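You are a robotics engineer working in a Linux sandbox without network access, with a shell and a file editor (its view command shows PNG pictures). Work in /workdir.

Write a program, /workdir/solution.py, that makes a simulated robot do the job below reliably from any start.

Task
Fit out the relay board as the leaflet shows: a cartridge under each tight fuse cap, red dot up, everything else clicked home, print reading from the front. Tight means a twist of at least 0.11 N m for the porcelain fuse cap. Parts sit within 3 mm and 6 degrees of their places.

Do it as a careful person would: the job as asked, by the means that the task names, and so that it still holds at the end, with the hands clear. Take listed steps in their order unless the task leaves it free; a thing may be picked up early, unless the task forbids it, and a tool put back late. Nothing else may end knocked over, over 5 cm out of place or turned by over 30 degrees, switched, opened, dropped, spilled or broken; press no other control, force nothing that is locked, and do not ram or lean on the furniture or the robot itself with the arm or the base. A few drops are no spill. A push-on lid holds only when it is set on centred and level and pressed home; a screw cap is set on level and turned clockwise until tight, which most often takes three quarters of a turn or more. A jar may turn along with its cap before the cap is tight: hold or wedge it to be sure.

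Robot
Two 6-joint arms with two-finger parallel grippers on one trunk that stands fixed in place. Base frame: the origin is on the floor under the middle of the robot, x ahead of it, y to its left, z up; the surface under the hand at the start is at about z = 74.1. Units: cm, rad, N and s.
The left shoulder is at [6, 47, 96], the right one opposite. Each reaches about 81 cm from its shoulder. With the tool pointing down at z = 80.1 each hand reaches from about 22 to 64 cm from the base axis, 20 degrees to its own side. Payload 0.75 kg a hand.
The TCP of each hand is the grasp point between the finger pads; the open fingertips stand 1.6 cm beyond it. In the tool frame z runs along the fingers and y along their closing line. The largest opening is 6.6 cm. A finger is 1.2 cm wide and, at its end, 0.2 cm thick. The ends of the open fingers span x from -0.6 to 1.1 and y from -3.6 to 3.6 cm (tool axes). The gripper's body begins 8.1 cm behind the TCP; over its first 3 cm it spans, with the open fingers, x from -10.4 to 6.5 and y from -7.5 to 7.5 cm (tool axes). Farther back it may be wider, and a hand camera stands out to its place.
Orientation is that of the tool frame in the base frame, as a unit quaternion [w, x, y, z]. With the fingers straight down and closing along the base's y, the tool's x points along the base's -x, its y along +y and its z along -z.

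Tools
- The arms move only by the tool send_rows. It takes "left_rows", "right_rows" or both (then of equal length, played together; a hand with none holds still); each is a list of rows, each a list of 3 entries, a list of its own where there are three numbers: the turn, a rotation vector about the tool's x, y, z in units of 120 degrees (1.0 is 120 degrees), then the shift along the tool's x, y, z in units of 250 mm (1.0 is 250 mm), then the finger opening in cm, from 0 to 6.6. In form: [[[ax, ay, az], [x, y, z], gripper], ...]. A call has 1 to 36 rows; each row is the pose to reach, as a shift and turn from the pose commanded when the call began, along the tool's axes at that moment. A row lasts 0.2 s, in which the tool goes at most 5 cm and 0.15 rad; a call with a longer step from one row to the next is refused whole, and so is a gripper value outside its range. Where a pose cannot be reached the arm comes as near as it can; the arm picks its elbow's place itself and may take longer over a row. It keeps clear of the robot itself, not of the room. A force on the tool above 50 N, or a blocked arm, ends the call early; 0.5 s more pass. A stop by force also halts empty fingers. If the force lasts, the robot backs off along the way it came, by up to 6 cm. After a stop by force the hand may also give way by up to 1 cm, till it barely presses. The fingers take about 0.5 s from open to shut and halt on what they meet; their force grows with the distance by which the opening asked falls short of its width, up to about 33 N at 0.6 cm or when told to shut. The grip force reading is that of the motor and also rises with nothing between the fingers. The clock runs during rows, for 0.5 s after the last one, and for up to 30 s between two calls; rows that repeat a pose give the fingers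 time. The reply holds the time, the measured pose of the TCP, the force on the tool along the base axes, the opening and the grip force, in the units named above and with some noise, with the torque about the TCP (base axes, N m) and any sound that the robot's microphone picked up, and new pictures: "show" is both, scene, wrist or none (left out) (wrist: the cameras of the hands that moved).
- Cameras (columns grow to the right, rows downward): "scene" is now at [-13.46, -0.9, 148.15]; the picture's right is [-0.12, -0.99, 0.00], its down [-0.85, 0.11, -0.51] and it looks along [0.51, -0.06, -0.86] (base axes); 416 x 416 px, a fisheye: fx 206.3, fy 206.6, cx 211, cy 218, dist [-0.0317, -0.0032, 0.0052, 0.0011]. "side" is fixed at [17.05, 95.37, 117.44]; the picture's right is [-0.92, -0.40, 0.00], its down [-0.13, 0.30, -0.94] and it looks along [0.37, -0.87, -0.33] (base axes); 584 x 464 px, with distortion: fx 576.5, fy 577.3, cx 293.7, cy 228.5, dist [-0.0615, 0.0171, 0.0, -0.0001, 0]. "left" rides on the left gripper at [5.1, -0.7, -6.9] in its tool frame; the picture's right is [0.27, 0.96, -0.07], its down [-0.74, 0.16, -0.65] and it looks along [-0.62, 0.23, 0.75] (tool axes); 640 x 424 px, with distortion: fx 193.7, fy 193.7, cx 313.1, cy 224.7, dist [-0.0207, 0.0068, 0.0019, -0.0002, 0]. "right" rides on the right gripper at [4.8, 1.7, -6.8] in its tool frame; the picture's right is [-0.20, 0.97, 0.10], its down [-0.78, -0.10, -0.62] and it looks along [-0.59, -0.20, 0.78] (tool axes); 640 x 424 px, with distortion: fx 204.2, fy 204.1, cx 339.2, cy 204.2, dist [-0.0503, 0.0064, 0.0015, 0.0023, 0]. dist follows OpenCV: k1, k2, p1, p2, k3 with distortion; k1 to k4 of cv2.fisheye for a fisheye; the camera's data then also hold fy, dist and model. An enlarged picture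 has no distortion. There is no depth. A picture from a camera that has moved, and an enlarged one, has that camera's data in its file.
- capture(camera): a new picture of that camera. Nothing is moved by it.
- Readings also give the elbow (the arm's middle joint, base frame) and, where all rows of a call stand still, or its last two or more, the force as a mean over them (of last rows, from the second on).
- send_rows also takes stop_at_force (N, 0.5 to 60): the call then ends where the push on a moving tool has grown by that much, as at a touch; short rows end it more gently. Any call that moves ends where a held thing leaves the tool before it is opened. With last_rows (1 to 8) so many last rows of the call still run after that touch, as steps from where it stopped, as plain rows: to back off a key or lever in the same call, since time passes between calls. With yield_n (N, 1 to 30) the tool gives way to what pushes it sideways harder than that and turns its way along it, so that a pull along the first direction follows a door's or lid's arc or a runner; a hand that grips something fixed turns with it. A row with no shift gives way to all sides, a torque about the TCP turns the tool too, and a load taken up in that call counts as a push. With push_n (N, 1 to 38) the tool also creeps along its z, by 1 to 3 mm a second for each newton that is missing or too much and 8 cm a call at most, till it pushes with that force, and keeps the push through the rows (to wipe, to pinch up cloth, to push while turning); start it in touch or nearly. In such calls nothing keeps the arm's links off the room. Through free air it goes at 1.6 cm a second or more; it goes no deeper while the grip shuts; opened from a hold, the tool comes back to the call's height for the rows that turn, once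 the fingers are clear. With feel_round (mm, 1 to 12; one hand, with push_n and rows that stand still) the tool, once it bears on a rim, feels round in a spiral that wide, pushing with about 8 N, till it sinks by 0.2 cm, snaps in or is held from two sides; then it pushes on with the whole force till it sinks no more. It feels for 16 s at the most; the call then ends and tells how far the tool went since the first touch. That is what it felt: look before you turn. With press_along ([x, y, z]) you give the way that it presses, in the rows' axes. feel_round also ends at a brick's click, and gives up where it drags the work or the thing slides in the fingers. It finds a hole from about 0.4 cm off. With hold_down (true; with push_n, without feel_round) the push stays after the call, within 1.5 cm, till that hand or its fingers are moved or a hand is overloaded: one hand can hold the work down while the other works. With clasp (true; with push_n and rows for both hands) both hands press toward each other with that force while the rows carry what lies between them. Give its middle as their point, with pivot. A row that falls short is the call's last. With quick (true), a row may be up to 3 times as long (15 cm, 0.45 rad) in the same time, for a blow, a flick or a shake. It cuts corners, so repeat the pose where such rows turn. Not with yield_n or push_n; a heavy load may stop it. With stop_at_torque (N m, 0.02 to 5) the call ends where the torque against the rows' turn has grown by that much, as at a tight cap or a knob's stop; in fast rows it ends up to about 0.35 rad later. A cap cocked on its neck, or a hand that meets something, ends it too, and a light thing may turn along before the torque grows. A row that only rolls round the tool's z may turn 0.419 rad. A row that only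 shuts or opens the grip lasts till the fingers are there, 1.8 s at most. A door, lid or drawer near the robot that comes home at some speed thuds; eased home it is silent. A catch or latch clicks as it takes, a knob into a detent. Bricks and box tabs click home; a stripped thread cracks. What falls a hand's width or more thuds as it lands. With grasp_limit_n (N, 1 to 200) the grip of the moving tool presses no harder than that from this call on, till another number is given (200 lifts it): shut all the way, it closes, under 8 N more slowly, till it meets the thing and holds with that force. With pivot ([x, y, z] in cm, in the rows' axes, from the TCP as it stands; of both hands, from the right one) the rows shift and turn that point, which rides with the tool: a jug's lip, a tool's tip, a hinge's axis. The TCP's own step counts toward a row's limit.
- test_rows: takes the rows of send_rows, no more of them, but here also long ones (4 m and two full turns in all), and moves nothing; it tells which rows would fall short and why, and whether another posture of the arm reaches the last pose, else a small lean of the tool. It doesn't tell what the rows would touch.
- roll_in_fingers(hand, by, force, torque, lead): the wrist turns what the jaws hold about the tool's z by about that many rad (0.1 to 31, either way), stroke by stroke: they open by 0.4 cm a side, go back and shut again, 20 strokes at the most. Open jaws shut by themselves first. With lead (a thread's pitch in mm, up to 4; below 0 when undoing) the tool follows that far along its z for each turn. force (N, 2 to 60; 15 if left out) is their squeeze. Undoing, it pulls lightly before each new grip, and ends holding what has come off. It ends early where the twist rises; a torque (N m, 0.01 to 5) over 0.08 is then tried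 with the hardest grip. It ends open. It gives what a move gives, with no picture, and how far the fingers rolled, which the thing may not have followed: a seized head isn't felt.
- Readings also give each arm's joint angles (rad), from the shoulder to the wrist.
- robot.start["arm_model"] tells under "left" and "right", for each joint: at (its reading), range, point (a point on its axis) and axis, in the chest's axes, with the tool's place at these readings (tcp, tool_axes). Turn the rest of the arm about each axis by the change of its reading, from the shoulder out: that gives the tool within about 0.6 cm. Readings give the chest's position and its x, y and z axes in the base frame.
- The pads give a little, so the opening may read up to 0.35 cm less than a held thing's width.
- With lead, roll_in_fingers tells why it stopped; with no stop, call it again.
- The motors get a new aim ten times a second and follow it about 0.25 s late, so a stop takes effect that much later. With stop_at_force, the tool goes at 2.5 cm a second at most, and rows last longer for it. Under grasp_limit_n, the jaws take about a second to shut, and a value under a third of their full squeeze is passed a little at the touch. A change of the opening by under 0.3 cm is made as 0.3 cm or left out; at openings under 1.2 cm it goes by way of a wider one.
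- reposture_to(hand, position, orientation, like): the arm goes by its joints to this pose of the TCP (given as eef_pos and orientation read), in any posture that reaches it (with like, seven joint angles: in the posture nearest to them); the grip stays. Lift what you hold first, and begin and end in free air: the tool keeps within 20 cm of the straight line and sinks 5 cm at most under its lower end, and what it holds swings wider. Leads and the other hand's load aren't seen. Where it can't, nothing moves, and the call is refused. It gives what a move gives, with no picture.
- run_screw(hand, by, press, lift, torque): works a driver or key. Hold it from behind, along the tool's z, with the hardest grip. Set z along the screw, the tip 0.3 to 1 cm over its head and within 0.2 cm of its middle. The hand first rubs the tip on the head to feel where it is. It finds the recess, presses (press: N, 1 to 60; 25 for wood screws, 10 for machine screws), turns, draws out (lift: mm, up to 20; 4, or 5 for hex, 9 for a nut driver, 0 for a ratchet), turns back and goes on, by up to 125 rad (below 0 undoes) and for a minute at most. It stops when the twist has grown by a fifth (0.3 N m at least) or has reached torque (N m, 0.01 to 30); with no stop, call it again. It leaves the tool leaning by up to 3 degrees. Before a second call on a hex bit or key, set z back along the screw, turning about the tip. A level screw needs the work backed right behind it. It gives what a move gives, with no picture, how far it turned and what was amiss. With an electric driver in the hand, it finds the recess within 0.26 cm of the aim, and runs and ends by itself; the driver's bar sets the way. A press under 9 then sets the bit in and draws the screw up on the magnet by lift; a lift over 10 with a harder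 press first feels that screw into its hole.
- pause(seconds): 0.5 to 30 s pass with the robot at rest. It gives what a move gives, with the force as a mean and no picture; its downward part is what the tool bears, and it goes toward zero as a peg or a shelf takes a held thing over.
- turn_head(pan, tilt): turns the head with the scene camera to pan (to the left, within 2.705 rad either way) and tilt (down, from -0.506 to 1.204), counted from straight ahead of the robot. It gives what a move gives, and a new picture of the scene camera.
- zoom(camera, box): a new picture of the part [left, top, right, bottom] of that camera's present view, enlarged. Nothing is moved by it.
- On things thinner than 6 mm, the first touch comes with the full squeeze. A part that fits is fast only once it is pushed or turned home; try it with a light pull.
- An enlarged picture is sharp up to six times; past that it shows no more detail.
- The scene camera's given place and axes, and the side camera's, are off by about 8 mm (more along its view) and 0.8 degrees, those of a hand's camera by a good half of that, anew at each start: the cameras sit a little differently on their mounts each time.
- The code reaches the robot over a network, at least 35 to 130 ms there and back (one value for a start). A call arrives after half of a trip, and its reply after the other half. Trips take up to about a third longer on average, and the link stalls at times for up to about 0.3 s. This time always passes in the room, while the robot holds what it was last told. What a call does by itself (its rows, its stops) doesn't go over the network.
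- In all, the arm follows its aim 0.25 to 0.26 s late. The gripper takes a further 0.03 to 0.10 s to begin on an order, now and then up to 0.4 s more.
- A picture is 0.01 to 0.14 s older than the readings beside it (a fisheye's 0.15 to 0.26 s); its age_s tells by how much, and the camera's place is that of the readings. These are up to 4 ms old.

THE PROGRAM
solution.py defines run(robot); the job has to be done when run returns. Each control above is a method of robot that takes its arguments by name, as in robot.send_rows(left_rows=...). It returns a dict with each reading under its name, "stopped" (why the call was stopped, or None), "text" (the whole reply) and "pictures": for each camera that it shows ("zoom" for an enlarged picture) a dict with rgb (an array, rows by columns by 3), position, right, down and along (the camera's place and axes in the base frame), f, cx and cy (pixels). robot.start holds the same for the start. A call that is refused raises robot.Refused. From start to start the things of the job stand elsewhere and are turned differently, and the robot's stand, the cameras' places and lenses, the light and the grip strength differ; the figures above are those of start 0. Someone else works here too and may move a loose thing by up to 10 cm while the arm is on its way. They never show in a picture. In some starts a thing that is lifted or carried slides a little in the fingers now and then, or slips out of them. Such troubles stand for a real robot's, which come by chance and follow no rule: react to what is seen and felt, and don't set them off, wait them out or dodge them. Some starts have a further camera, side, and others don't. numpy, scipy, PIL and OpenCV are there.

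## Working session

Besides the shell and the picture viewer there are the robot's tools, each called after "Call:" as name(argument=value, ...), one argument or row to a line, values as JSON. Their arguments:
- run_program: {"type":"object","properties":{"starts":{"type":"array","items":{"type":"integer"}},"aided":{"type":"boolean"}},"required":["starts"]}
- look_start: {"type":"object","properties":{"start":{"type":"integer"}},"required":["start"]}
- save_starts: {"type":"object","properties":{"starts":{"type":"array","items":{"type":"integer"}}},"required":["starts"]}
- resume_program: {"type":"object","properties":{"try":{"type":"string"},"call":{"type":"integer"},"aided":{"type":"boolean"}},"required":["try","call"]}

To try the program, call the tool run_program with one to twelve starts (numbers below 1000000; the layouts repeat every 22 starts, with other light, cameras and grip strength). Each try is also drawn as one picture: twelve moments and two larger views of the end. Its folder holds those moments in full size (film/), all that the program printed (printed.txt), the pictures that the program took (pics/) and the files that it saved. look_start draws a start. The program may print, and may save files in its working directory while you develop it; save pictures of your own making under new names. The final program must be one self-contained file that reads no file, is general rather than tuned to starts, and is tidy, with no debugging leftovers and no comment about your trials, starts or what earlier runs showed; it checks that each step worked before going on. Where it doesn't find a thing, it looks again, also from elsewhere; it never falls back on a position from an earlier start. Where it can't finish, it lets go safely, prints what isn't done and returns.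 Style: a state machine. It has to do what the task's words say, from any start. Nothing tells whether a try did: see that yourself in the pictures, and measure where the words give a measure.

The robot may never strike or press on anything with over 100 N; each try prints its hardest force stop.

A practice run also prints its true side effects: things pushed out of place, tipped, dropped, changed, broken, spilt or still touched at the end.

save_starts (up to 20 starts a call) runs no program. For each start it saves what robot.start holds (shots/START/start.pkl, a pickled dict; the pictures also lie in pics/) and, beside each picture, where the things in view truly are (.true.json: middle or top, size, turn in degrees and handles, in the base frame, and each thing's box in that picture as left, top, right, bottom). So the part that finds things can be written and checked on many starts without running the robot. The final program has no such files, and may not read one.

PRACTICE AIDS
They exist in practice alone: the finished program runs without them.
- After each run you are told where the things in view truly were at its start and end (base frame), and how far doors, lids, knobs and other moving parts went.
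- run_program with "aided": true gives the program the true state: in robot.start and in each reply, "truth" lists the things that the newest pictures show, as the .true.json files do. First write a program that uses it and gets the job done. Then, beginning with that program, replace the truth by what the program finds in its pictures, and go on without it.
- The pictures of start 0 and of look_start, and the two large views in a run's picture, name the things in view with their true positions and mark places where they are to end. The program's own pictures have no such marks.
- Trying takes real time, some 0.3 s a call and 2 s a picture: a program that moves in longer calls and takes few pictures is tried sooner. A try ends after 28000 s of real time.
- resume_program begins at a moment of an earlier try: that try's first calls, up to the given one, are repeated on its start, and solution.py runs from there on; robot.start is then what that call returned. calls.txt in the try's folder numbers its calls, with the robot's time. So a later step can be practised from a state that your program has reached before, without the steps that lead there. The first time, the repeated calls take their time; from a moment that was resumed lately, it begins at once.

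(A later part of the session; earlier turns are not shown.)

```bash
cd /workdir && cat src/a_*.py src/b_*.py src/c_*.py
```

```text
import collections
import dataclasses
import functools
import itertools
import operator

import cv2
import numpy as np
from scipy.optimize import least_squares
from scipy.spatial.transform import Rotation

cv2.setNumThreads(1)


# --------------------------------------------------------------------------- geometry
# Poses are 4 x 4 matrices, lengths are in cm and angles in rad.

DEG = np.pi / 180
inv = np.linalg.inv
norm = np.linalg.norm
first, second = operator.itemgetter(0), operator.itemgetter(1)


def pose(shift=(0, 0, 0), turn=(0, 0, 0)):
    """The pose with this origin and rotation vector."""
    result = np.eye(4)
    result[:3, :3] = cv2.Rodrigues(np.array(turn, float))[0]
    result[:3, 3] = shift
    return result


def shift(x=0.0, y=0.0, z=0.0):
    return pose((x, y, z))


def turn(x=0.0, y=0.0, z=0.0):
    return pose(turn=(x, y, z))


def to_vector(matrix):
    """A pose as six numbers: origin, then rotation vector."""
    return np.r_[matrix[:3, 3], Rotation.from_matrix(matrix[:3, :3]).as_rotvec()]


def from_vector(vector):
    return pose(vector[:3], vector[3:])


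def apply(matrix, points):
    return np.asarray(points, float) @ matrix[:3, :3].T + matrix[:3, 3]


def unit(vectors):
    return vectors / np.maximum(norm(vectors, axis=-1, keepdims=True), 1e-9)


def wrap(angle):
    return (angle + np.pi) % (2 * np.pi) - np.pi


def yaw_of(matrix):
    return np.arctan2(matrix[1, 0] - matrix[0, 1], matrix[0, 0] + matrix[1, 1])


def lean_of(matrix):
    return np.arccos(np.clip(matrix[2, 2], -1, 1))


def spread(shifts, turns, about=np.eye(4)):
    """Covariance of a pose that is uncertain by these cm and degrees along the axes of `about`."""
    axes, origin = about[:3, :3], about[:3, 3]
    carry = np.zeros((6, 6))
    carry[:3, :3] = carry[3:, 3:] = axes
    carry[:3, 3:] = np.cross(origin, axes.T).T
    sigma = np.r_[np.broadcast_to(shifts, 3), np.broadcast_to(turns, 3) * DEG]
    return carry @ np.diag(sigma ** 2) @ carry.T


# --------------------------------------------------------------------------- shapes

def rect(width, depth, z):
    return np.array([[-1, -1, 0], [1, -1, 0], [1, 1, 0], [-1, 1, 0]]) * [width / 2, depth / 2, 0] + [0, 0, z]


def disc(radius, z, corners=24):
    angle = np.arange(corners) * 2 * np.pi / corners
    radius = radius / (1 - (np.pi / corners) ** 2 / 3)
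    return np.c_[radius * np.cos(angle), radius * np.sin(angle), np.full(corners, z)]


def lattice(low, high, step):
    """Points all over the faces of a box."""
    ticks = [np.linspace(a, b, int((b - a) / step) + 2) for a, b in zip(low, high)]
    points = np.stack(np.meshgrid(*ticks), -1).reshape(-1, 3)
    return points[(np.isclose(points, low) | np.isclose(points, high)).any(1)]


class Shape:
    """A thing's looks: flat coloured faces and the edges between them. Its `solids` are what is in the way."""

    def __init__(self):
        self.points, self.faces, self.colours, self.solids = [], [], [], []

    def loft(self, rings, colours, at=(0, 0)):
        """Skins a stack of rings and closes its ends; `at` is an x, y offset or a pose."""
        place = at if np.ndim(at) == 2 else shift(*at)
        colours = np.broadcast_to(colours, (len(rings), 3))
        first, count = len(self.points), len(rings[0])
        self.points += list(apply(place, np.concatenate(rings)))
        for level, colour in enumerate(colours[:-1]):
            low = first + level * count
            for i in range(count):
                j = (i + 1) % count
                self.faces.append([low + i, low + j, low + count + j, low + count + i])
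                self.colours.append(colour)
        self.faces.append(list(range(len(self.points) - count, len(self.points))))
        self.colours.append(colours[-1])
        if len(rings) > 1:
            self.faces.append(list(range(first, first + count))[::-1])
            self.colours.append(colours[0])
        low, high = np.min(self.points[first:], 0), np.max(self.points[first:], 0)
        if (high - low > (1.2, 1.2, 0.3)).all():
            self.solid(low, high, count > 4)

    def solid(self, low, high, is_round=False):
        """Adds a block: its middle, its half sizes and the radius of its upright edges."""
        half = np.subtract(high, low) / 2
        self.solids.append(np.r_[low + half, half, half[0] * is_round])

    def box(self, width, depth, low, high, colour, at=(0, 0), bevel=0.0):
        rings = [rect(width, depth, low), rect(width, depth, high - bevel)]
        if bevel:
            rings.append(rect(width - 2 * bevel, depth - 2 * bevel, high))
        self.loft(rings, colour, at)

    def hull(self):
        return lattice(self.low, self.high, 1.2)

    def level(self, place):
        """The base's axes at the shape's middle, in the shape's own axes."""
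        return inv(place) @ pose(apply(place, self.middle))

    def turned(self, place, x=0.0, y=0.0, z=0.0):
        """A pose of the shape, turned about the base's axes through its middle."""
        return place @ self.level(place) @ turn(x, y, z) @ inv(self.level(place))

    def finish(self, scale=1.0):
        self.points, self.solids = np.array(self.points) * scale, np.array(self.solids) * scale
        self.low, self.high = self.points.min(0), self.points.max(0)
        self.middle = np.array([0, 0, (self.low[2] + self.high[2]) / 2])
        self.radius = norm(self.points - self.middle, axis=1).max()
        self.colours = np.array(self.colours, np.float32)
        self.anchors = np.array([face[0] for face in self.faces])
        a, b, c = (self.points[[face[k * len(face) // 3] for face in self.faces]] for k in range(3))
        self.normals = unit(np.cross(b - a, c - a))
        sides = {}
        for index, face in enumerate(self.faces):
            for edge in zip(face, face[1:] + face[:1]):
                sides.setdefault(tuple(sorted(edge)), []).append(index)
        self.edges = np.array(list(sides))
        self.sides = np.array([(pair[0], pair[-1]) for pair in sides.values()])
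        left, right = self.sides.T
        self.marked = ((left == right) | ((self.normals[left] * self.normals[right]).sum(1) < 0.85)
                       | (self.colours[left] != self.colours[right]).any(1))
        self.corners = np.concatenate(self.faces)
        self.starts = np.cumsum([0] + [len(face) for face in self.faces[:-1]])
        return self


# --------------------------------------------------------------------------- the kit, at its nominal size
# Every thing has x to the right, y away from the reader and z up.

MAT = (105, 175, 150)
WHITE, PORCELAIN, PLATE, CREAM = (240, 240, 235), (235, 235, 222), (200, 205, 202), (225, 222, 195)
BLACK, SLATE, GREY, STEEL = (58, 60, 60), (88, 92, 98), (165, 175, 188), (200, 205, 205)
BLUE, NAVY, RED, BRASS = (62, 92, 190), (55, 100, 165), (200, 65, 75), (200, 170, 50)
ORANGE, RUST, COPPER, GREEN, SMOKE = (235, 140, 55), (215, 115, 75), (190, 95, 45), (55, 140, 80), (90, 105, 60)

PLATE_HEIGHT = _(1.2)
PLATE_SIZE = (32.0, 25.0)
FUSE_SEATS = [(-13.0 + 6.0 * i, 8.0) for i in range(3)]
RELAY_SEATS = [(-13.0 + 5.4 * i, -0.5) for i in range(4)]
TIMER_SEATS = [(12.5, 8.0), (12.5, -0.5)]
CONTACTOR_SEAT = (5.5, 8.0)
TERMINAL_SEATS = [(-8.0, -10.6), (7.0, -10.6)]
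THREAD_LENGTH, THREAD_TURNS = 1.3, 3.6
DUCT_Y, DUCT_LENGTH = -6.6, 15.0
COVER_SEATS = [(side * DUCT_LENGTH / 2, DUCT_Y) for side in (-1, 1)]


def add_screws(shape, at, pitch, y, z, radius, colour=STEEL):
    for i, side in itertools.product(range(4), (-1, 1)):
        shape.loft([disc(radius, z, 8)], colour, (at[0] + (i - 1.5) * pitch, at[1] + side * y))


def add_collar(shape, at, width, depth, low, high, rim, wall, floor, colour):
    """A socket's rectangular collar with its lead-in."""
    inner = width - 2 * wall, depth - 2 * wall
    shape.loft([rect(width, depth, low), rect(width, depth, high), rect(width - 2 * rim, depth - 2 * rim, high),
                rect(*inner, high - 0.4), rect(*inner, low + 0.05)], [colour] * 4 + [floor], at)


def board_shape():
    shape = Shape()
    shape.box(*PLATE_SIZE, _(-1.05), _(-0.19), PLATE)
    shape.solid((*np.multiply(PLATE_SIZE, -0.5), -4), (*np.multiply(PLATE_SIZE, 0.5), -0.1))
    for x, y in FUSE_SEATS:
        neck, bore, top = _(1.911), _(1.389), _(3.62)
        shape.box(_(4.17), _(6.0), 0, _(0.78), (215, 215, 200), (x, y))
        shape.loft([disc(neck, 0.6), disc(neck, top - 0.12), disc(neck - 0.12, top), disc(bore, _(3.445)),
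                    disc(bore, _(2.255)), disc(bore - 0.2, 1.0)],
                   [WHITE, WHITE, WHITE, BRASS, PLATE, (130, 130, 120)], (x, y))
        for side in (-1, 1):
            shape.box(_(1.313), _(0.786), _(0.83), _(1.397), BRASS, (x, y + side * _(2.401)))
    shape.box(_(4.408), _(6.871), 0, 3.1, BLACK, CONTACTOR_SEAT)
    shape.box(_(4.516), _(7.012), _(3.136), _(4.998), PORCELAIN, CONTACTOR_SEAT, 0.15)
    add_screws(shape, CONTACTOR_SEAT, _(1.065), _(2.795), _(5.036), _(0.372), (170, 170, 165))
    shape.box(4.4, 4.0, 4.9, 6.2, PORCELAIN, CONTACTOR_SEAT, 0.15)
    shape.loft([rect(_(2.378), _(2.6), _(6.198)), rect(_(2.388), _(2.597), _(6.687)), rect(_(2.057), _(2.23), _(6.872))],
               (75, 78, 80), CONTACTOR_SEAT)
    for (x, y), colour in zip(RELAY_SEATS, (NAVY, RUST, RUST, NAVY)):
        deck = _(1.573)
        shape.box(_(2.809), _(5.627), 0, deck, BLACK, (x, y))
        add_screws(shape, (x, y), _(0.716), _(2.475), _(1.571), _(0.159), (170, 170, 170))
        add_collar(shape, (x, y), _(2.904), _(3.509), deck, _(2.505), _(0.16), _(0.367), BLACK, colour)
    for x, y in TIMER_SEATS:
        deck, strip, ring, bore, top = _(0.763), _(1.512), _(1.897), _(1.41), _(2.091)
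        shape.box(_(4.167), _(5.295), 0, deck, BLACK, (x, y))
        for side in (-1, 1):
            shape.box(_(4.162), _(0.632), deck, strip, BLACK, (x, y + side * _(2.325)))
        add_screws(shape, (x, y), _(0.996), _(2.418), _(1.525), _(0.242), (170, 170, 170))
        shape.loft([disc(ring, deck), disc(ring, top), disc(bore, top), disc(bore - 0.15, deck + 0.02)],
                   [BLACK, (78, 80, 80), BLACK, (40, 40, 40)], (x, y))
    for i in (-1, 0, 1):
        width, depth = _(0.578), _(2.6)
        shape.loft([rect(width, depth, 0), rect(width, depth, _(3.033)), rect(_(0.211), depth, _(3.396))], GREY,
                   (i * DUCT_LENGTH, DUCT_Y))
    shape.solid((-DUCT_LENGTH - 0.3, DUCT_Y - 1.25, 0), (DUCT_LENGTH + 0.3, DUCT_Y + 1.25, 3.0))
    shape.box(2 * DUCT_LENGTH, 2.1, 0, 0.3, (70, 70, 80), (0, DUCT_Y))
    for side in (-1, 1):
        y, wall, sill = DUCT_Y + side * _(1.1), _(0.27), _(0.85)
        shape.box(2 * DUCT_LENGTH, wall, 0, sill, GREY, (0, y))
        for x in np.arange(0.5 - DUCT_LENGTH, DUCT_LENGTH):
            shape.box(_(0.7), wall, sill, _(2.76), GREY, (x, y))
    for seat, width, colour in zip(TERMINAL_SEATS, (_(4.534), _(3.502)), (GREEN, ORANGE)):
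        add_collar(shape, seat, width, _(1.994), 0, _(1.385), _(0.15), _(0.349), np.multiply(colour, 0.7), colour)
    return shape


def cartridge_shape():
    shape = Shape()
    radius, top = _(1.053), _(5.008)
    shape.loft([disc(radius, z) for z in (_(-0.041), _(0.787), _(2.215), _(2.809), _(4.302), top - 0.1)]
               + [disc(radius - _(0.092), top), disc(_(0.366), top)],
               [(190, 235, 205), (285, 285, 270), (225, 70, 85), (285, 285, 270), (190, 235, 205), STEEL, WHITE, RED])
    return shape


def cap_shape():
    shape = Shape()
    thread, body, skirt, top = _(1.335), _(1.68), _(1.54), _(4.134)
    porcelain = [(thread, skirt), (body, skirt), (body, 3.25), (1.61, 3.45), (_(1.59), 3.72), (_(1.52), 3.93),
                 (_(1.38), 4.07), (1.18, top)]
    shape.loft([disc(*ring) for ring in [(thread, _(0.066)), *porcelain, (_(0.654), top), (_(0.471), top)]],
               [BRASS] + [WHITE] * len(porcelain) + [BRASS, (85, 70, 60)])
    return shape


def relay_shape(colour):
    shape = Shape()
    width, depth, base, lid, top = _(2.091), _(2.69), _(1.074), _(3.565), _(4.096)
    shape.box(_(2.076), _(2.674), _(0.671), base, BLACK)
    shape.box(width, depth, lid, top, colour, bevel=0.06)
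    shape.box(width, depth, lid, base, SMOKE)  # The case is clear: turned inside out, it shows what is in it.
    shape.loft([disc(0.54, 1.28, 12), disc(0.54, 2.95, 12)], COPPER, (0, 0.35))
    for side in (-1, 1):
        shape.box(1.4, 0.24, 0, 0.67, STEEL, (0, side * 0.72))
    shape.loft([rect(_(1.211), _(0.25), top + 0.01)], WHITE, (0, _(-0.987)))
    return shape


def timer_shape():
    shape = Shape()
    depth, base, top, dial = _(4.958), _(1.902), _(6.108), _(1.14)
    shape.box(_(3.963), _(4.963), _(1.213), base, BLACK)
    shape.box(_(3.961), depth, base, top, CREAM, bevel=0.08)
    shape.loft([disc(dial, top), disc(dial, _(6.688))], SLATE, (0, _(0.2)))
    shape.loft([disc(_(0.186), top + 0.01, 8)], RED, (_(-1.436), _(2.054)))
    return shape


def contact_block_shape():
    shape = Shape()
    deck, top = _(2.432), _(3.608)
    shape.box(_(4.369), _(4.498), _(0.125), deck, SLATE, bevel=0.08)
    shape.box(_(4.382), _(1.926), deck, top, SLATE, bevel=0.08)
    add_screws(shape, (0, 0), _(1.09), _(1.81), deck + _(-0.014), _(0.235))
    shape.loft([rect(_(4.004), _(0.906), top + 0.01)], WHITE, (0, _(-0.431)))
    shape.loft([rect(_(0.781), _(0.487), top + _(0.061))], (100, 135, 220), (0, _(0.573)))
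    return shape


def terminal_shape(poles, colour):
    shape = Shape()
    length, waist, top = poles * _(1.005), _(1.066), _(3.001)
    shape.box(length - _(0.189), _(1.304), _(0.095), waist, colour)
    shape.box(length + _(0.023), _(1.775), waist, top, colour, bevel=0.06)
    shape.loft([rect(length - _(0.255), _(0.614), top + 0.01)], WHITE, (0, _(-0.508)))
    for i in range(poles):
        x = (i - (poles - 1) / 2) * _(1.015)
        shape.loft([rect(_(0.557), _(0.558), top + 0.01)], BLACK, (x, _(0.34)))
        shape.loft([disc(_(0.317), 0, 8)], STEEL, pose((x, _(-0.994), _(2.107)), (np.pi / 2, 0, 0)))
    return shape


def cover_shape():
    shape = Shape()
    shape.box(_(14.166), _(3.085), _(-0.016), _(1.131), GREY)
    return shape


def block(width, depth, height):
    shape = Shape()
    shape.box(width, depth, 0, height, BLACK)
    return shape.finish()


TRUNK = block(39, 140, 83.3), np.eye(4)
PAD = np.array([0.25, 0, 0.7])
# Sections of a finger in the tool's axes, the gripper being shut: z, least and greatest x, least and greatest y.
FINGER = [(-8.1, -2.0, 1.9, 0.9, 2.7), (-5.9, -2.5, 2.3, 0.78, 2.7), (-4.9, -2.5, 2.7, 0.65, 2.6),
          (-3.64, -2.036, 1.862, 0.515, 2.51), (1.6, -0.168, 0.833, 0.0, 0.169)]


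def fingers_shape(opening):
    shape = Shape()
    for side in (-1, 1):
        shape.loft([rect(front - back, outer - inner, z) + [(back + front) / 2, side * (opening + inner + outer) / 2, 0]
                    for z, back, front, inner, outer in FINGER], (50, 52, 50))
    return shape.finish()
```

```bash
cd /workdir && cat src/d_*.py; cat dev/dbg.py dev/drop.py
```

```text
# --------------------------------------------------------------------------- pictures

NEAR = 1.5
FAINT = 80  # The light may reverse a contrast that is weaker than this.
OPPONENT = np.array([[1 / 3, 1 / 3, 1 / 3], [1, -1, 0], [0.5, 0.5, -1]], np.float32)


class View:
    """A picture without distortion, and the pose of the camera that took it."""

    def __init__(self, rgb, focal, centre, camera):
        self.rgb, self.focal, self.centre, self.camera = rgb.astype(np.float32), focal, np.array(centre), camera
        self.size = np.array(rgb.shape[1::-1])

    @classmethod
    def of(cls, picture):
        centre = picture["cx"] - 0.5, picture["cy"] - 0.5
        return cls(np.asarray(picture["rgb"]), picture["f"], centre, camera_pose(picture))

    def project(self, points):
        return points[..., :2] / np.maximum(points[..., 2:], 1e-3) * self.focal + self.centre

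    def pixels(self, points):
        return self.project(apply(inv(self.camera), points))

    def rays(self, pixels):
        flat = (np.asarray(pixels) - self.centre) / self.focal
        return np.concatenate([flat, np.ones_like(flat[..., :1])], -1)

    def onto(self, pixels, point):
        """Where the rays of these pixels reach the height of a point."""
        rays = self.rays(pixels) @ self.camera[:3, :3].T
        return self.camera[:3, 3] + rays * (point[2] - self.camera[2, 3]) / np.minimum(rays[..., 2:], -1e-3)

    def towards(self, point, density, radius):
        """The picture of a camera turned to a point: `density` pixels a cm, `radius` cm around the point."""
        along = point - self.camera[:3, 3]
        right = unit(np.cross(self.camera[:3, 1], along))
        camera = self.camera.copy()
        camera[:3, :3] = np.stack([right, np.cross(unit(along), right), unit(along)], 1)
        half, focal = int(radius * density), density * norm(along)
        grid = np.stack(np.meshgrid(*[np.arange(-half, half + 1) / focal] * 2, 1.0), -1)[:, :, 0]
        smooth = cv2.GaussianBlur(self.rgb, (0, 0), np.clip(0.4 * self.focal / focal, 0.1, 4))
        return View(sample(smooth, self.pixels(apply(camera, grid))), focal, (half, half), camera)

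    def inside(self, pixels, margin=0):
        return ((pixels >= margin) & (pixels <= self.size - 1 - margin)).all(-1)

    def reduced(self, factor):
        width, height = self.size // factor
        rgb = cv2.resize(self.rgb[:height * factor, :width * factor], (width, height), interpolation=cv2.INTER_AREA)
        return View(rgb, self.focal / factor, (self.centre + 0.5) / factor - 0.5, self.camera)

    def mat_colour(self):
        pixels = self.rgb[::4, ::4].reshape(-1, 3)
        red, green, blue = np.log(pixels.T + 12)
        greenness = (green - red) * (green > blue - 0.1) * (pixels[:, 1] > 50)
        mat = pixels[greenness > max(0.5 * np.percentile(greenness, 88), 0.05)]
        return np.median(mat, 0) if len(mat) > 0.05 * len(pixels) else np.array(MAT, np.float32)

    def off_mat(self):
        """Which pixels have another hue than the mat."""
        hue, mat = (np.diff(np.log(rgb + 12)) for rgb in (self.rgb, self.mat_colour))
        return norm(hue - mat, axis=2) > 0.5 * norm(mat)


def from_above(views, table, density=4):
    """Joins pictures from one viewpoint into one that is square to the table."""
    camera = pose(views[0].camera[:3, 3], (np.pi, 0, 0))
    grid = np.stack(np.meshgrid(np.arange(20, 88, 1 / density), np.arange(64, -52, -1 / density), table), -1)[:, :, 0]
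    rgb, least = np.full(grid.shape, best_view(views, grid.mean((0, 1))).mat_colour), np.full(grid.shape[:2], 0.5)
    for view in views:
        pixels = view.pixels(grid)
        outward = np.abs(pixels / view.size - 0.5).max(-1)
        rgb[outward < least] = sample(cv2.GaussianBlur(view.rgb, (0, 0), 1.2), pixels)[outward < least]
        least = np.minimum(least, outward)
    return View(rgb, density * (camera[2, 3] - table), (camera[:2, 3] - grid[0, 0, :2]) * [density, -density], camera)


def best_view(views, point):
    return min(views, key=lambda view: np.abs(view.pixels(point) / view.size - 0.5).max())


def camera_pose(picture):
    axes = np.stack([picture["right"], picture["down"], picture["along"]], 1)
    return pose(picture["position"], Rotation.from_matrix(axes).as_rotvec())


def sample(image, pixels):
    return cv2.remap(image, pixels.astype(np.float32), None, cv2.INTER_LINEAR, borderMode=cv2.BORDER_REPLICATE)


def clip_near(polygon):
    """The part of a polygon that lies in front of the camera."""
    kept = []
    for a, b in zip(polygon, np.roll(polygon, -1, 0)):
        if a[2] >= NEAR:
            kept.append(a)
        if (a[2] >= NEAR) != (b[2] >= NEAR):
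            kept.append(a + (b - a) * (NEAR - a[2]) / (b[2] - a[2]))
    return np.array(kept)


class Drawing:
    """What a view should show of some shapes: colour, nearness (1 / depth) and the owner of each pixel."""

    def __init__(self, view, things):
        width, height = view.size
        self.nearness = np.zeros((height, width), np.float32)
        faces = np.zeros((height, width), np.int32)
        palette, owners = [view.mat_colour[None]], [-1]
        across = ((np.arange(width) - view.centre[0]) / view.focal).astype(np.float32)
        down = ((np.arange(height) - view.centre[1]) / view.focal).astype(np.float32)[:, None]
        for owner, (shape, place) in enumerate(things):
            place = inv(view.camera) @ place
            points = apply(place, shape.points)
            normals = shape.normals @ place[:3, :3].T
            offsets = (normals * points[shape.anchors]).sum(1)
            pixels = view.project(points)
            low = np.minimum.reduceat(np.c_[pixels, points[:, 2]][shape.corners], shape.starts)
            high = np.maximum.reduceat(np.c_[pixels, points[:, 2]][shape.corners], shape.starts)
            shown = ((offsets < -1e-3) & (high[:, 2] > NEAR) & (high[:, :2] > 0).all(1)
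                     & (low[:, :2] < view.size - 1).all(1))
            boxes = np.c_[np.clip(low[:, :2], 0, view.size), np.clip(high[:, :2] + 2, 0, view.size)].astype(int)
            for index in np.flatnonzero(shown):
                face = shape.faces[index]
                outline = pixels[face] if low[index, 2] >= NEAR else view.project(clip_near(points[face]))
                x0, y0, x1, y1 = boxes[index].tolist()
                cover = np.zeros((y1 - y0, x1 - x0), np.uint8)
                cv2.fillConvexPoly(cover, ((outline - (x0, y0)) * 16).astype(np.int32), 1, shift=4)
                a, b, c = (normals[index] / offsets[index]).tolist()
                nearness = np.minimum(a * across[x0:x1] + (b * down[y0:y1] + c), 1 / max(float(low[index, 2]), NEAR))
                front = (nearness > self.nearness[y0:y1, x0:x1]) & cover.view(bool)
                np.copyto(self.nearness[y0:y1, x0:x1], nearness, where=front)
                faces[y0:y1, x0:x1][front] = len(owners) + index
            light = 0.58 + 0.42 * np.clip(normals @ view.camera[2, :3], -0.4, 1)
            palette.append(shape.colours * light[:, None])
            owners += [owner] * len(shape.faces)
        self.rgb = np.concatenate(palette).astype(np.float32)[faces]
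        self.owner = np.array(owners)[faces]


# --------------------------------------------------------------------------- fitting shapes to pictures

class Clues:
    """Points of a shape, a direction in the picture for each, and where along it the picture may show them."""

    def __init__(self, view, points, normals, found):
        self.view, self.points, self.normals, self.found = view, points, normals, found

    def misses(self, place):
        """Pixels from each point to its nearest candidate."""
        gaps = self.found - (self.view.pixels(apply(place, self.points)) * self.normals).sum(1)[:, None]
        return gaps[np.arange(len(gaps)), np.abs(gaps).argmin(1)]

    def slopes(self, place):
        """How the points move along their directions with a small change of the pose."""
        place = inv(self.view.camera) @ place
        seen = apply(place, self.points)
        pull = np.c_[self.normals, -(self.normals * seen[:, :2]).sum(1) / seen[:, 2]] * (self.view.focal / seen[:, 2:])
        pull = pull @ place[:3, :3]
        return np.c_[pull, np.cross(self.points, pull)]


class Outline:
    """Points on the visible edges of a shape, with the change of colour expected across each."""

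    def __init__(self, view, shape, place, others=(), step=5.0):
        drawing = Drawing(view, [(shape, place), *others])
        place = inv(view.camera) @ place
        points = apply(place, shape.points)
        facing = ((shape.normals @ place[:3, :3].T) * points[shape.anchors]).sum(1) < 0
        left, right = facing[shape.sides].T
        edges = np.flatnonzero((left != right) | (left & shape.marked))
        ends = points[shape.edges[edges]]
        length = norm(ends[:, 1] - ends[:, 0], axis=1) * view.focal / np.maximum(ends[:, :, 2].mean(1), 5.0)
        length = np.minimum(length, norm(np.diff(view.project(ends), axis=1)[:, 0], axis=1))
        total = np.r_[0, np.cumsum(length)]
        marks = np.arange(step / 2, total[-1], step)
        which = np.searchsorted(total, marks, side="right") - 1
        share = ((marks - total[which]) / length[which])[:, None]
        start, along = ends[which, 0], ends[which, 1] - ends[which, 0]
        spots = start + share * along
        pixels = view.project(spots)
        normals = unit(view.project(spots + 1e-3 * along) - pixels)[:, ::-1] * [1, -1]
        keep = np.flatnonzero(view.inside(pixels, 5) & (spots[:, 2] > NEAR))

        def beside(image, distance):
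            column, row = np.rint(pixels[keep] + distance * normals[keep]).astype(int).T
            return image[row, column]

        nearness = 1 / spots[keep, 2] * (1 + 1.5 / view.focal)
        unhidden = np.minimum.reduce([beside(drawing.nearness, d) for d in (-1.2, 0, 1.2)]) <= nearness
        foreign = cv2.dilate(np.where(drawing.owner > 0, drawing.nearness, 0), np.ones((7, 7)))
        contrast = (beside(drawing.rgb, 1.8) - beside(drawing.rgb, -1.8)) @ OPPONENT.T
        usable = unhidden & (beside(foreign, 0) < nearness) & (norm(contrast, axis=1) > 18)
        keep = keep[usable]
        self.view, self.contrast = view, contrast[usable]
        self.points, self.normals = apply(inv(place), spots[keep]), normals[keep]
        self.edge, self.share = edges[which[keep]], share[keep]

    def search(self, place, reach):
        """The three likeliest edges of the picture within `reach` pixels of each point."""
        if not len(self.points):
            return Clues(self.view, self.points, self.normals, np.zeros((0, 3)))
        pixels = self.view.pixels(apply(place, self.points))
        steps = np.arange(-reach - 2, reach + 3)
        lines = pixels[:, None] + steps[:, None] * self.normals[:, None]
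        sideways = self.normals[:, None, ::-1] * [1, -1]
        profile = sum(sample(self.view.rgb, lines + k * sideways) for k in (-1.2, 0, 1.2)) @ OPPONENT.T / 3
        change = profile[:, 2:] - profile[:, :-2]
        strength = norm(change, axis=2)
        likeness = (unit(change) * unit(self.contrast)[:, None]).sum(2)[:, 1:-1]
        likeness = np.where(norm(self.contrast, axis=1)[:, None] < FAINT, np.maximum(likeness, -0.6 * likeness), likeness)
        before, here, after = strength[:, :-2], strength[:, 1:-1], strength[:, 2:]
        least = np.maximum(7, 0.12 * norm(self.contrast, axis=1))[:, None]
        merit = here * likeness * ((here >= before) & (here > after) & (here > least) & (likeness > 0.3))
        offset = steps[2:-2] + 0.5 * (after - before) / np.maximum(2 * here - before - after, 1e-3)
        best = np.argsort(-merit, axis=1)[:, :3]
        merit, offset = np.take_along_axis(merit, best, 1), np.take_along_axis(offset, best, 1)
        offset[merit <= 0.4 * merit[:, :1]] = 1e4
        return Clues(self.view, self.points, self.normals, offset + (pixels * self.normals).sum(1)[:, None])


def adjust(clues, place, guess, doubt, widths):
    """Robust least squares for a pose, held to `guess` by the covariance `doubt`."""
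    belief = inv(doubt)
    for width in widths:
        misses = np.concatenate([c.misses(place) for c in clues])
        slopes = np.concatenate([c.slopes(place) for c in clues])
        weights = np.maximum(1 - (misses / (2.5 * width)) ** 2, 0) ** 2 / (2 * width) ** 2
        weighted = slopes.T * weights
        step = np.linalg.solve(weighted @ slopes + belief, weighted @ misses - belief @ to_vector(inv(guess) @ place))
        place = place @ from_vector(step)
    return place


def match_patches(view, shape, place, guess, doubt, others, half, reach):
    """Brings a large shape near its pose by finding patches of its drawing in the picture."""
    drawing = Drawing(view, [(shape, place), *others])
    drawn, real = (cv2.GaussianBlur(image @ OPPONENT.T, (0, 0), 0.8) for image in (drawing.rgb, view.rgb))
    real = cv2.copyMakeBorder(real, *[reach] * 4, cv2.BORDER_REPLICATE)
    points, found = [], []
    for x, y in itertools.product(*(range(half, side - half, half) for side in view.size)):
        window = np.s_[y - half:y + half + 1, x - half:x + half + 1]
        if drawing.owner[y, x] or (drawing.owner[window] > 0).mean() > 0.25 or norm(drawn[window].std((0, 1))) < 18:
            continue
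        area = real[y - half:y + half + 2 * reach + 1, x - half:x + half + 2 * reach + 1]
        _, score, _, at = cv2.minMaxLoc(cv2.matchTemplate(area, drawn[window], cv2.TM_CCOEFF_NORMED))
        if score > 0.5:
            points.append(view.rays((x, y)) / drawing.nearness[y, x])
            found.append((x + at[0] - reach, y + at[1] - reach))
    if len(points) < 6:
        return place
    clues = Clues(view, np.repeat(apply(inv(place) @ view.camera, points), 2, 0), np.tile(np.eye(2), (len(points), 1)),
                  np.reshape(found, (-1, 1)))
    return adjust([clues], place, guess, doubt, np.geomspace(reach, 1.0, 12))


def tint(colour):
    return colour[..., 1:] / (colour[..., :1] + 20)


def likeness_map(view, shape, place, ignore, backdrop):
    """How well the shape's drawing matches the picture when it is moved off the middle to each pixel."""
    extent = np.abs(view.pixels(apply(place, shape.points)) - view.centre).max(0)
    half = np.minimum(extent.astype(int) + 3, view.size // 2 - 1)
    size = 2 * half + 1
    fine = View(np.broadcast_to(view.mat_colour, (2 * size[1], 2 * size[0], 3)), 2 * view.focal, 2 * half + 0.5,
                view.camera)
    drawing = Drawing(fine, [(shape, place), *backdrop])
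    drawn = cv2.GaussianBlur(cv2.resize(drawing.rgb, size, interpolation=cv2.INTER_AREA), (0, 0), 0.6) @ OPPONENT.T
    body = cv2.resize((drawing.owner == 0).astype(np.float32), size, interpolation=cv2.INTER_AREA)
    weight = cv2.dilate(body, np.ones((5, 5)))
    weight /= max(weight.sum(), 1)
    colour, valid = (drawn * weight[..., None]).sum((0, 1)), 1 - ignore.astype(np.float32)
    drawn, real = drawn - colour, (view.rgb @ OPPONENT.T - colour) * valid[..., None]

    def mean(image, template=1.0):
        return cv2.filter2D(image, -1, weight * template, borderType=cv2.BORDER_CONSTANT)

    seen = np.maximum(mean(valid), 1e-3)
    shared, real_spread, drawn_spread = 0, mean((real ** 2).sum(2)), mean(valid, (drawn ** 2).sum(2))
    for real_part, drawn_part in zip(cv2.split(real), cv2.split(drawn)):
        real_mean, drawn_mean = mean(real_part), mean(valid, drawn_part)
        shared += mean(real_part, drawn_part) - real_mean * drawn_mean / seen
        real_spread -= real_mean ** 2 / seen
        drawn_spread -= drawn_mean ** 2 / seen
    product = np.maximum(real_spread, 0.3 * drawn_spread) * drawn_spread
    off_colour = np.maximum(norm(tint(colour + mean(real) / seen[..., None]) - tint(colour), axis=2) - 0.3, 0)
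    return (shared / np.sqrt(np.maximum(product, 1.0)) - 1.5 * off_colour) * np.minimum(seen / 0.6, 1)


def locate(view, shape, place, reach, yaws, others=(), density=8.0, most=1):
    """Searches `reach` cm around a pose, at its height: (score, pose) of the best matches."""
    middle = apply(place, shape.middle)
    near = view.towards(middle, density, reach + shape.radius + 0.5)
    grid = np.stack(np.meshgrid(*map(np.arange, near.size)), -1)
    ignore = ~view.inside(view.pixels(apply(near.camera, near.rays(grid))))
    if len(others):
        ignore |= Drawing(near, others).nearness > density / near.focal
    places = [shape.turned(place, z=yaw) for yaw in yaws]
    maps = np.array([likeness_map(near, shape, turned, ignore, others if reach < 0.5 else ()) for turned in places])
    moves = near.onto(grid, middle) - middle
    scores = np.where(norm(moves, axis=2) <= reach, maps.max(0), -9)
    matches = []
    for _ in range(most):
        at = np.unravel_index(scores.argmax(), scores.shape)
        matches.append((float(scores[at]), shift(*moves[at]) @ places[maps[:, at[0], at[1]].argmax()]))
        scores[norm(moves - moves[at], axis=2) < 2.0] = -9
    return matches


def fit_edges(views, shape, place, guess, doubt, others=(), reaches=(10, 4)):
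    """Fits a shape's edges to pictures from one viewpoint: its pose and the share of its edges that show."""
    for reach in reaches:
        outlines = [Outline(view, shape, place, others) for view in views]
        for near in (reach, max(reach // 2, 2)):
            clues = [outline.search(place, near) for outline in outlines]
            place = adjust(clues, place, guess, doubt, np.geomspace(near / 2, max(near / 6, 0.5), 5))
    misses = np.concatenate([c.misses(place) for c in clues])
    return place, (np.abs(misses) < 1.0).sum() / max(len(misses), 30)


def slide_to_ends(view, shape, place, others):
    """A bar's long edges do not tell where its ends are: shifts it to where its plain top begins and ends."""
    step, half, tolerance = 0.04, shape.high[0], 0.3
    lengths = np.arange(-half - 4, half + 4, step)
    grid = np.stack(np.meshgrid(lengths, np.linspace(-0.7, 0.7, 9) * shape.high[1], shape.high[2]), -1)[:, :, 0]
    seen = apply(inv(view.camera) @ place, grid)
    pixels = view.project(seen)
    along = unit(np.gradient(pixels, axis=1))
    shown = view.inside(pixels, 3) & (seen[..., 2] > NEAR)
    shown &= sample(cv2.dilate(Drawing(view, others).nearness, np.ones((7, 7))), pixels) * (seen[..., 2] - 1) < 1
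    smooth = cv2.GaussianBlur(view.rgb, (0, 0), 0.8)
    change = norm(sample(smooth, pixels + along) - sample(smooth, pixels - along), axis=2) * shown
    strength = np.log(np.maximum(np.median(change, 0) / 9, 1))
    strength *= (strength >= np.roll(strength, 1)) & (strength > np.roll(strength, -1))

    def merit(middle):
        ends = [(strength * (1 - ((lengths - end) / tolerance) ** 2)).max() for end in (middle - half, middle + half)]
        return sum(ends) - 2 * strength[np.abs(lengths - middle) < half - tolerance].sum() - 0.1 * abs(middle)

    return place @ shift(max(np.arange(-3.6, 3.61, step), key=merit))
# ---- dev layer
import pickle,time,re,traceback
np.set_printoptions(precision=2,suppress=True,linewidth=170)
LIMIT=3600;LOG=[];SNAP=[];_t0=time.time()
def log(*a):
    LOG.append(' '.join(('%.2f'%x if isinstance(x,(float,np.floating)) else str(x)) for x in a));open('log.txt','a').write(LOG[-1]+'\n')
def v6(T): return '['+' '.join('%.1f'%x for x in to_vector(T)*np.repeat([10,1/DEG],3))+']'
class Spy:
    def __init__(s,r): s.r=r;s.start=r.start;s.Refused=r.Refused;s.n=0;s.truth=r.start.get('truth');s.clock=0;s.last=None
    def __getattr__(s,k):
        def f(**kw):
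            o=getattr(s.r,k)(**kw);s.n+=1;s.clock=o.get('clock',s.clock);s.last=o
            if o.get('truth'): s.truth=o['truth']
            x=[l for l in o['text'].split('\n') if l.strip() and not re.match(r'(clock|left_|right_|chest|head pan|\w+ joints allow|stops so far)',l)]
            if x and k not in('zoom','turn_head'): log('   #%d %s:'%(s.n,k),' | '.join(x)[:300])
            return o
        return f
def _run(self,state):
    while state:
        m=self.move;log('#%d t%.0f r%.0f %s'%(self.robot.n,self.robot.clock,time.time()-_t0,state.__name__),*((m.part.kind.name,m.purpose,m.grasp.arm.name,'cost',m.cost,'tilt %.0f'%(np.arcsin(-m.grasp.pose[2,0])/DEG),m.part.place[:2,3]) if state.__name__=='inspect' else ()))
        STATES[self.robot.n]=dump(self,state)
        if time.time()-_t0>LIMIT: log('TIME LIMIT');break
        try: state=state()
        except (Setback,self.robot.Refused) as e: log('SETBACK',e);state=self.recover
        except Exception: log(traceback.format_exc());print(LOG[-1]);break
    pickle.dump(SNAP,open('snap.pkl','wb'));pickle.dump(STATES,open('states.pkl','wb'))
Job.run=_run
def pack(v): return (cv2.imencode('.jpg',v.rgb.astype(np.uint8),[1,97])[1],v.focal,v.centre,v.camera)
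def wrapm(cls,name):
    def d(f):
        old=getattr(cls,name)
        def g(self,*a,**k): return f(self,lambda:old(self,*a,**k),*a)
        g.__name__=name;setattr(cls,name,g)
    return d
@wrapm(Arm,'look')
def _(s,go,*a):
    v=go();j=JOB[0];b=j.bench
    SNAP.append(dict(n=s.robot.n,view=pack(v),tool=s.tool,width=s.width,board=b.board,scale=b.scale,hold=j.hold,cur=b.parts.index(j.move.part) if j.move and j.move.part in b.parts else None,parts=[(b.kinds.index(p.kind),p.place,p.seat) for p in b.parts],truth=s.robot.truth));return v
@wrapm(Job,'survey')
def _(s,go):
    r=go();b=s.bench;STATES[-1]=pack(b.bare_map);log(' missing',[(k.name,b.missing(k)) for k in b.kinds if b.missing(k)])
    SNAP.append(dict(n=s.robot.n,tiles=[pack(v) for v in s.views],board=b.board,scale=b.scale,parts=[(b.kinds.index(p.kind),p.place,p.seat) for p in b.parts]));return r
@wrapm(Job,'calibrate')
def _(s,go):
    r=go();b=s.bench;log(' board',to_vector(b.board)*[1,1,1,0,0,1/DEG],'%.3f'%b.scale,len(b.board_sightings),len(b.finger_sightings))
    for a in s.arms: log(' ',a.offsets/DEG,v6(inv(a.told_eye)@a.eye),to_vector(a.lean)[3:5]/DEG,[(apply(a.eye,x)-PAD).round(2) for q,x in b.finger_sightings if q is a])
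    return r
@wrapm(Job,'measure_hold')
def _(s,go):
    h=s.hold;r=go();log('  hold',v6(inv(h)@s.hold),*s.fits,'w',s.arm.width,s.move.grasp.width);return r
@wrapm(Job,'measure_board')
def _(s,go):
    r=go();log('  board',v6(inv(s.move.goal)@r@s.move.goal),s.board_share);return r
@wrapm(Job,'bring')
def _(s,go,h):
    go();log('  bring',h,'at',s.height(),s.arm.error(s.tool_for(0),s.hold[:3,3])[:2]*10,'F',s.arm.force)
@wrapm(Arm,'push')
def _(s,go,T,tip,f):
    go();j=JOB[0];log('  push',f,'h',j.height() if j.hold is not None else s.tool[2,3],s.error(T,tip)*np.repeat([10,1/DEG],3),'F',s.force)
@wrapm(Job,'verify')
def _(s,go):
    r=go();log('  VERDICT',s.move.part.kind.name,'ok' if s.move.part.seat else 'BAD',*s.verdict);return r
@wrapm(Job,'screw')
def _(s,go):
    r=go();log('  TWIST',*s.twists);return r
_rec=recognise
def recognise(v,k,P,reach,o,lean=False):
    r=_rec(v,k,P,reach,o,lean)
    if lean and (reach>1 or r[0]>1.12): log('  seen' if reach>1 else '  cand '+k.name,r[0],v6(inv(P)@r[1]),'lean %.0f'%(lean_of(r[1])/DEG),*([apply(r[1],k.shape.middle)] if reach==1 else []))
    return r
_red=redness
def redness(*a):
    r=_red(*a);log('  red',r);return r
JOB=[];STATES={};RESUME=None
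def enc(j,x):
    if isinstance(x,Arm): return ('@arm',j.arms.index(x))
    if isinstance(x,Kind): return ('@kind',j.bench.kinds.index(x))
    if isinstance(x,Part) and x in j.bench.parts: return ('@part',j.bench.parts.index(x))
    if dataclasses.is_dataclass(x): return ('@data',type(x).__name__,enc(j,vars(x)))
    if isinstance(x,dict): return type(x)({enc(j,k):enc(j,v) for k,v in x.items()})
    if isinstance(x,(list,tuple,set)): return type(x)(enc(j,v) for v in x)
    return x
def dec(j,x):
    if isinstance(x,tuple) and x and isinstance(x[0],str) and x[0][:1]=='@':
        return globals()[x[1]](**dec(j,x[2])) if x[0]=='@data' else {'@arm':j.arms,'@kind':j.bench.kinds,'@part':j.bench.parts}[x[0]][x[1]]
    if isinstance(x,dict): return type(x)({dec(j,k):dec(j,v) for k,v in x.items()})
    if isinstance(x,(list,tuple,set)): return type(x)(dec(j,v) for v in x)
    return x
def dump(j,state):
    f=lambda o,skip:enc(j,{k:v for k,v in vars(o).items() if k not in skip.split()})
    return pickle.dumps(dict(state=state.__name__,parts=[f(p,'') for p in j.bench.parts],job=f(j,'robot bench head arms views first_views'),arms=[f(a,'robot lens sounds') for a in j.arms],bench=f(j.bench,'kinds parts board_shape first_map bare_map map clutter'),clutter=[(tuple(s.high-s.low),P) for s,P in j.bench.clutter]))
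def restore(j,data,first):
    d=pickle.loads(data);j.bench.parts=[Part(**dec(j,p)) for p in d['parts']]
    for o,x in zip([j,j.bench,*j.arms],[d['job'],d['bench'],*d['arms']]): vars(o).update(dec(j,x))
    j.bench.resize(j.bench.scale);j.bench.clutter=[(block(*s),P) for s,P in d.get('clutter',())]
    if first: j.bench.map=j.bench.bare_map=View(cv2.imdecode(first[0],1),*first[1:]);STATES[-1]=first
    return getattr(j,d['state'])
def run(robot):
    robot=Spy(robot)
    if RESUME: robot.start=dict(robot.start,pictures={n:robot.capture(camera=n)['pictures'][n] for n in('left','right')})
    j=Job(robot);JOB.append(j);state=j.wake
    if RESUME:
        j.robot.n+=RESUME[0];state=restore(j,*pickle.loads(RESUME[1]));j.head.turn()
    j.run(state)
# ---- dev layer: lets parts fall, to practise the recovery
LIMIT=7500;DROP={'rows':0,'done':set(),'rng':None}
_get=Spy.__getattr__
def _ga(s,k):
    f=_get(s,k)
    def g(**kw):
        n,DROP['rows']=DROP['rows'],0;key=[x for x in kw if x.endswith('_rows')][0];rows=kw[key][:n+2]
        for r in rows[-3:]: r[2]=min(JOB[0].arm.width+0.9,6.6)
        o=dict(f(**{key:rows}));o['stopped']='DROPPED at row %d'%n;return o
    return g if k=='send_rows' and DROP['rows'] else f
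Spy.__getattr__=_ga
@wrapm(Job,'carry')
def _(s,go):
    DROP['rng']=rng=DROP['rng'] or np.random.default_rng(int(s.bench.board[1,3]*1e4)%9973);k=s.move.part.kind
    if k not in DROP['done']:
        DROP['done'].add(k)
        if rng.random()<(0.35 if 'relay' in k.name or 'terminal' in k.name else 0.7): DROP['rows']=int(rng.integers(4,11))
    return go()
```

```bash
cd /workdir && cat dev/lib.py dev/tl.py dev/ed.py dev/build.py; grep -h "SETBACK" runs/02[3-6]_*/log.txt runs/019_*/log.txt | cut -c1-70 | sed 's/[0-9]\+/N/g' | sort | uniq -c | sort -rn | head -20; grep -l "left the" runs/0*/log.txt | wc -l
```

```text
import os;os.environ['OPENBLAS_NUM_THREADS']='1'
"""dev loader: builds the sources with tunable numbers"""
import re,glob,sys,types,numpy as np,json,cv2,pickle,time,os
PAT=re.compile(r'(?<![\w])_\((-?[\d.]+)\)')
def source(upto='z'):
    return ''.join(open(f).read() for f in sorted(glob.glob('/workdir/src/*.py')) if os.path.basename(f)[0]<=upto)
def plain(src): return PAT.sub(r'\1',src)
def module(upto='z'):
    m=types.ModuleType('S');sys.modules['S']=m;src=plain(source(upto));open('/workdir/tmp/_S.py','w').write(src)
    exec(compile(src,'/workdir/tmp/_S.py','exec'),m.__dict__);return m
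class Tun:
    def __init__(s,S):
        s.S=S;s.text=open('/workdir/src/c_models.py').read()
        ms=list(PAT.finditer(s.text));s.v=np.array([float(m.group(1)) for m in ms])
        s.line=[s.text[:m.start()].count('\n')+1 for m in ms]
        k=iter(range(9999));s.code=compile(PAT.sub(lambda m:'_V[%d]'%next(k),s.text),'models','exec')
    def make(s,expr,v=None,scale=1.):
        g=dict(s.S.__dict__);g['_V']=s.v if v is None else v;exec(s.code,g);return eval(expr,g).finish(scale)
    def jac(s,expr):
        p0=s.make(expr).points;J={}
        for i in range(len(s.v)):
            v=s.v.copy();v[i]+=1e-3
            g=dict(s.S.__dict__);g['_V']=v;exec(s.code,g);d=(np.array(eval(expr,g).points)-p0)/1e-3
            if abs(d).max()>1e-6:J[i]=d
        return J
    def save(s):
        k=iter(range(9999));open('/workdir/src/c_models.py','w').write(PAT.sub(lambda m:'_(%s)'%(round(float(s.v[next(k)]),3)+0.0),s.text))
def load(f):
    c=json.load(open(f[:-4]+'.json'))
    c={k:(np.array(v) if isinstance(v,list) else v) for k,v in c.items()}
    c['rgb']=cv2.imread(f)[...,::-1].copy();c['file']=f
    return c
def groups(run,S):
    """views grouped by camera pose"""
    G=[]
    for f in sorted(glob.glob(f'/workdir/runs/{run}/pics/*.png'),key=lambda f:int(os.path.basename(f).split('_')[0])):
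        c=load(f)
        if c.get('model')=='fisheye': continue
        if c.get('model')=='radial':
            K=np.array([[c['f'],0,c['cx']-.5],[0,c['fy'],c['cy']-.5],[0,0,1]]);I=K.copy();I[1,1]=c['f']
            c['rgb']=cv2.remap(c['rgb'],*cv2.initUndistortRectifyMap(K,c['dist'].astype(float),None,I,c['rgb'].shape[1::-1],cv2.CV_32FC1),cv2.INTER_CUBIC,borderMode=cv2.BORDER_REPLICATE)
        v=S.View.of(c);v.given=v.camera.copy();v.name=run[:3]+'/'+os.path.basename(f)[:-4]
        for g in G[::-1][:1]+[g for g in G if 'side' in g[0].name]:
            if 'zoom' in f and np.linalg.norm(g[0].given[:3,3]-v.given[:3,3])<0.3: g.append(v);break
        else: G.append([v])
    return G
def overlay(S,view,things,k=1,others=()):
    im=cv2.resize(view.rgb.clip(0,255).astype(np.uint8),None,fx=k,fy=k,interpolation=cv2.INTER_CUBIC)
    for shape,T in things:
        o=S.Outline(view,shape,T,others,step=3./min(k,1.5));m=o.search(T,3).misses(T)
        for p,e in zip(view.pixels(S.apply(T,o.points)),m):
            cv2.circle(im,tuple((((p+.5)*k-.5)*16).astype(int).tolist()),10,(0,255,0) if abs(e)<1 else (255,0,0),-1,cv2.LINE_AA,4)
    cv2.putText(im,getattr(view,'name',''),(2,12),0,0.45,(255,255,0),1)
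    return im
def mont(ims,cols,out='/workdir/tmp/m.png'):
    h=max(i.shape[0] for i in ims);w=max(i.shape[1] for i in ims)
    M=np.zeros((h*((len(ims)+cols-1)//cols),w*cols,3),np.uint8)
    for k,i in enumerate(ims): M[k//cols*h:k//cols*h+i.shape[0],k%cols*w:k%cols*w+i.shape[1]]=np.clip(i,0,255)
    cv2.imwrite(out,M[...,::-1])
np.set_printoptions(precision=2,suppress=True,linewidth=170)
AB={'auxiliary contact block':'aux','blue plug-in relay':'B','orange plug-in relay':'O','duct cover':'duct','fuse cartridge':'ca','green terminal block':'gT','orange terminal block':'oT','plug-in timer':'T','porcelain fuse cap':'cap'}
def truth0(s):
    th={}
    for f in glob.glob(f'/workdir/shots/{s}/pics/*.true.json'):
        for t in json.load(open(f))['things']: th[(t['name'],tuple(t['centre']))]=t
    return list(th.values())
def snaps(run,S):
    out=[]
    for d in pickle.load(open(f'/workdir/runs/{run}/snap.pkl','rb')):
        d=types.SimpleNamespace(**d);un=lambda v:S.View(cv2.imdecode(v[0],1),*v[1:])
        d.get=(lambda d=d:un(d.view)) if hasattr(d,'view') else (lambda d=d:[un(v) for v in d.tiles]);out.append(d)
    return out
_B={}
def bench_of(d,S):
    if d.scale not in _B: _B[d.scale]=S.Bench();_B[d.scale].resize(d.scale)
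    b=_B[d.scale];b.board=d.board;b.parts=[S.Part(b.kinds[k],P,s) for k,P,s in d.parts];return b
def crop(im,w,h): H,W=im.shape[:2];return im[max(H//2-h//2,0):H//2+h//2,max(W//2-w//2,0):W//2+w//2]
def job_at(run,n,S=None):
    """the Job as it was at the last state line <= n (module incl. debug layer)"""
    m=types.ModuleType('S');sys.modules['S']=m;src=plain(source())+'\n'+open('/workdir/dev/dbg.py').read().replace("open('log.txt','a').write(LOG[-1]+'\\n')","print(LOG[-1])")
    open('/workdir/tmp/_D.py','w').write(src);exec(compile(src,'/workdir/tmp/_D.py','exec'),m.__dict__)
    st=pickle.load(open(f'/workdir/runs/{run}/states.pkl','rb'));n=max(k for k in st if k<=n)
    robot=types.SimpleNamespace(start=pickle.load(open(f'/workdir/shots/{int(run.split("start")[1])%22}/start.pkl','rb')))
    j=m.Job(robot);j.state=m.restore(j,st[n],st.get(-1)).__name__;return m,j
"""tl.py RUNPREFIX : compact timeline of everything that was not a plain fit"""
import sys,glob,re,itertools
AB={'fuse cartridge':'car','fuse cap':'cap','contact block':'aux','timer':'tim','blue relay':'bR','orange relay':'oR','duct cover':'cov','green terminal block':'gT','orange terminal block':'oT'}
for d in sorted(glob.glob(f'/workdir/runs/{sys.argv[1]}*'),key=lambda d:int(d.split('start')[-1])):
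    G=[];g=[];al=0
    for l in open(d+'/log.txt').read().split('\n'):
        w=l.split()
        if l.startswith('#'):
            n=w[0]
            if w[3]=='inspect':
                x=l.split('cost')[0].split();al=0
                if not g: g.append(n)
                g.append(AB[' '.join(x[4:-2])]+'.'+x[-2][0]+x[-1][0].upper())
            elif w[3] in('search','put_aside','let_go'): g.append(w[3]+n)
            elif w[3]=='align':
                al+=1
                if al==2: g.append('retry')
        elif 'SETBACK' in l: g.append('!'+('DROP'+w[-1] if 'DROP' in l else 'SLIP' if 'left the tool' in l else 'force' if 'force' in l else 'blocked' if 'its place' in l else 'empty' if 'fingers' in l else 'reach' if 'reach' in l else l[8:50])+n)
        elif l.startswith('  seen') and (float(w[1])<1.22 or float(w[-1])>7): g.append('(%s/%s)'%(w[1],w[-1]))
        elif 'Error' in l or 'TIME' in l: g.append(l)
        elif 'VERDICT' in l:
            if ' ok ' in l: G.append(g+['OK']);g=[]
            else: g.append('BAD'+n)
    print(d.split('/')[-1],'ok',len(G))
    for g in G+[g]:
        if re.search(r'!|BAD|search|aside|retry|Error|TIME',' '.join(g)) or len(g)>7 or g and g[-1]!='OK': print('   ',' '.join(g[:int((sys.argv+[22])[2])]),'...%d %s'%(len(g),g[-1]) if len(g)>22 else '')
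"""tiny patch helper: ed(file, old, new)"""
def ed(f,old,new):
    import glob
    f=glob.glob(f'/workdir/src/{f}_*.py')[0] if len(f)==1 else f
    s=open(f).read();assert s.count(old)==1,(f,s.count(old),old[:60]);open(f,'w').write(s.replace(old,new))
def edfun(f,name,new):
    """replace a whole def (or class) by name"""
    import glob,ast
    f=glob.glob(f'/workdir/src/{f}_*.py')[0] if len(f)==1 else f
    s=open(f).read();n=[x for x in ast.walk(ast.parse(s)) if getattr(x,'name',None)==name and isinstance(x,(ast.FunctionDef,ast.ClassDef))];assert len(n)==1,(name,len(n))
    L=s.split('\n');a=min([n[0].lineno]+[d.lineno for d in n[0].decorator_list]);L[a-1:n[0].end_lineno]=new.strip('\n').split('\n');open(f,'w').write('\n'.join(L))
"""build.py [extra files...] [RUN:CALL] : sources (+ dev layers, + saved job state for resume_program) -> solution.py"""
import sys;sys.path.insert(0,'/workdir/dev')
from lib import *
def text(f):
    if ':' not in f: return open(f).read()
    r,n=f.split(':');st=pickle.load(open(f'/workdir/runs/{r}/states.pkl','rb'));return 'RESUME=%r\n'%((int(n),pickle.dumps((st[int(n)],st.get(-1)))),)
open('/workdir/solution.py','w').write(plain(source())+''.join('\n\n'+text(f) for f in sys.argv[1:]))
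compile(open('/workdir/solution.py').read(),'solution.py','exec')
     91 SETBACK a pose is out of reach
     51 SETBACK the hand does not get to its place
     35 SETBACK DROPPED at row N
      9 SETBACK stopped in row N (right hand): the force on the tool passed it
      5 SETBACK stopped in row N (left hand): the force on the tool passed its
      4 SETBACK stopped in row N (left hand): the held thing left the tool; th
      2 SETBACK the orange relay is not between the fingers
      2 SETBACK the arm fell short
      2 SETBACK stopped in row N (right hand): the held thing left the tool; t
      2 SETBACK stopped in row N (left hand): the held thing left the tool; t
      1 SETBACK the fuse cap is not in the fingers
      1 SETBACK stopped in row N (left hand): the force on the tool changed by
8
```

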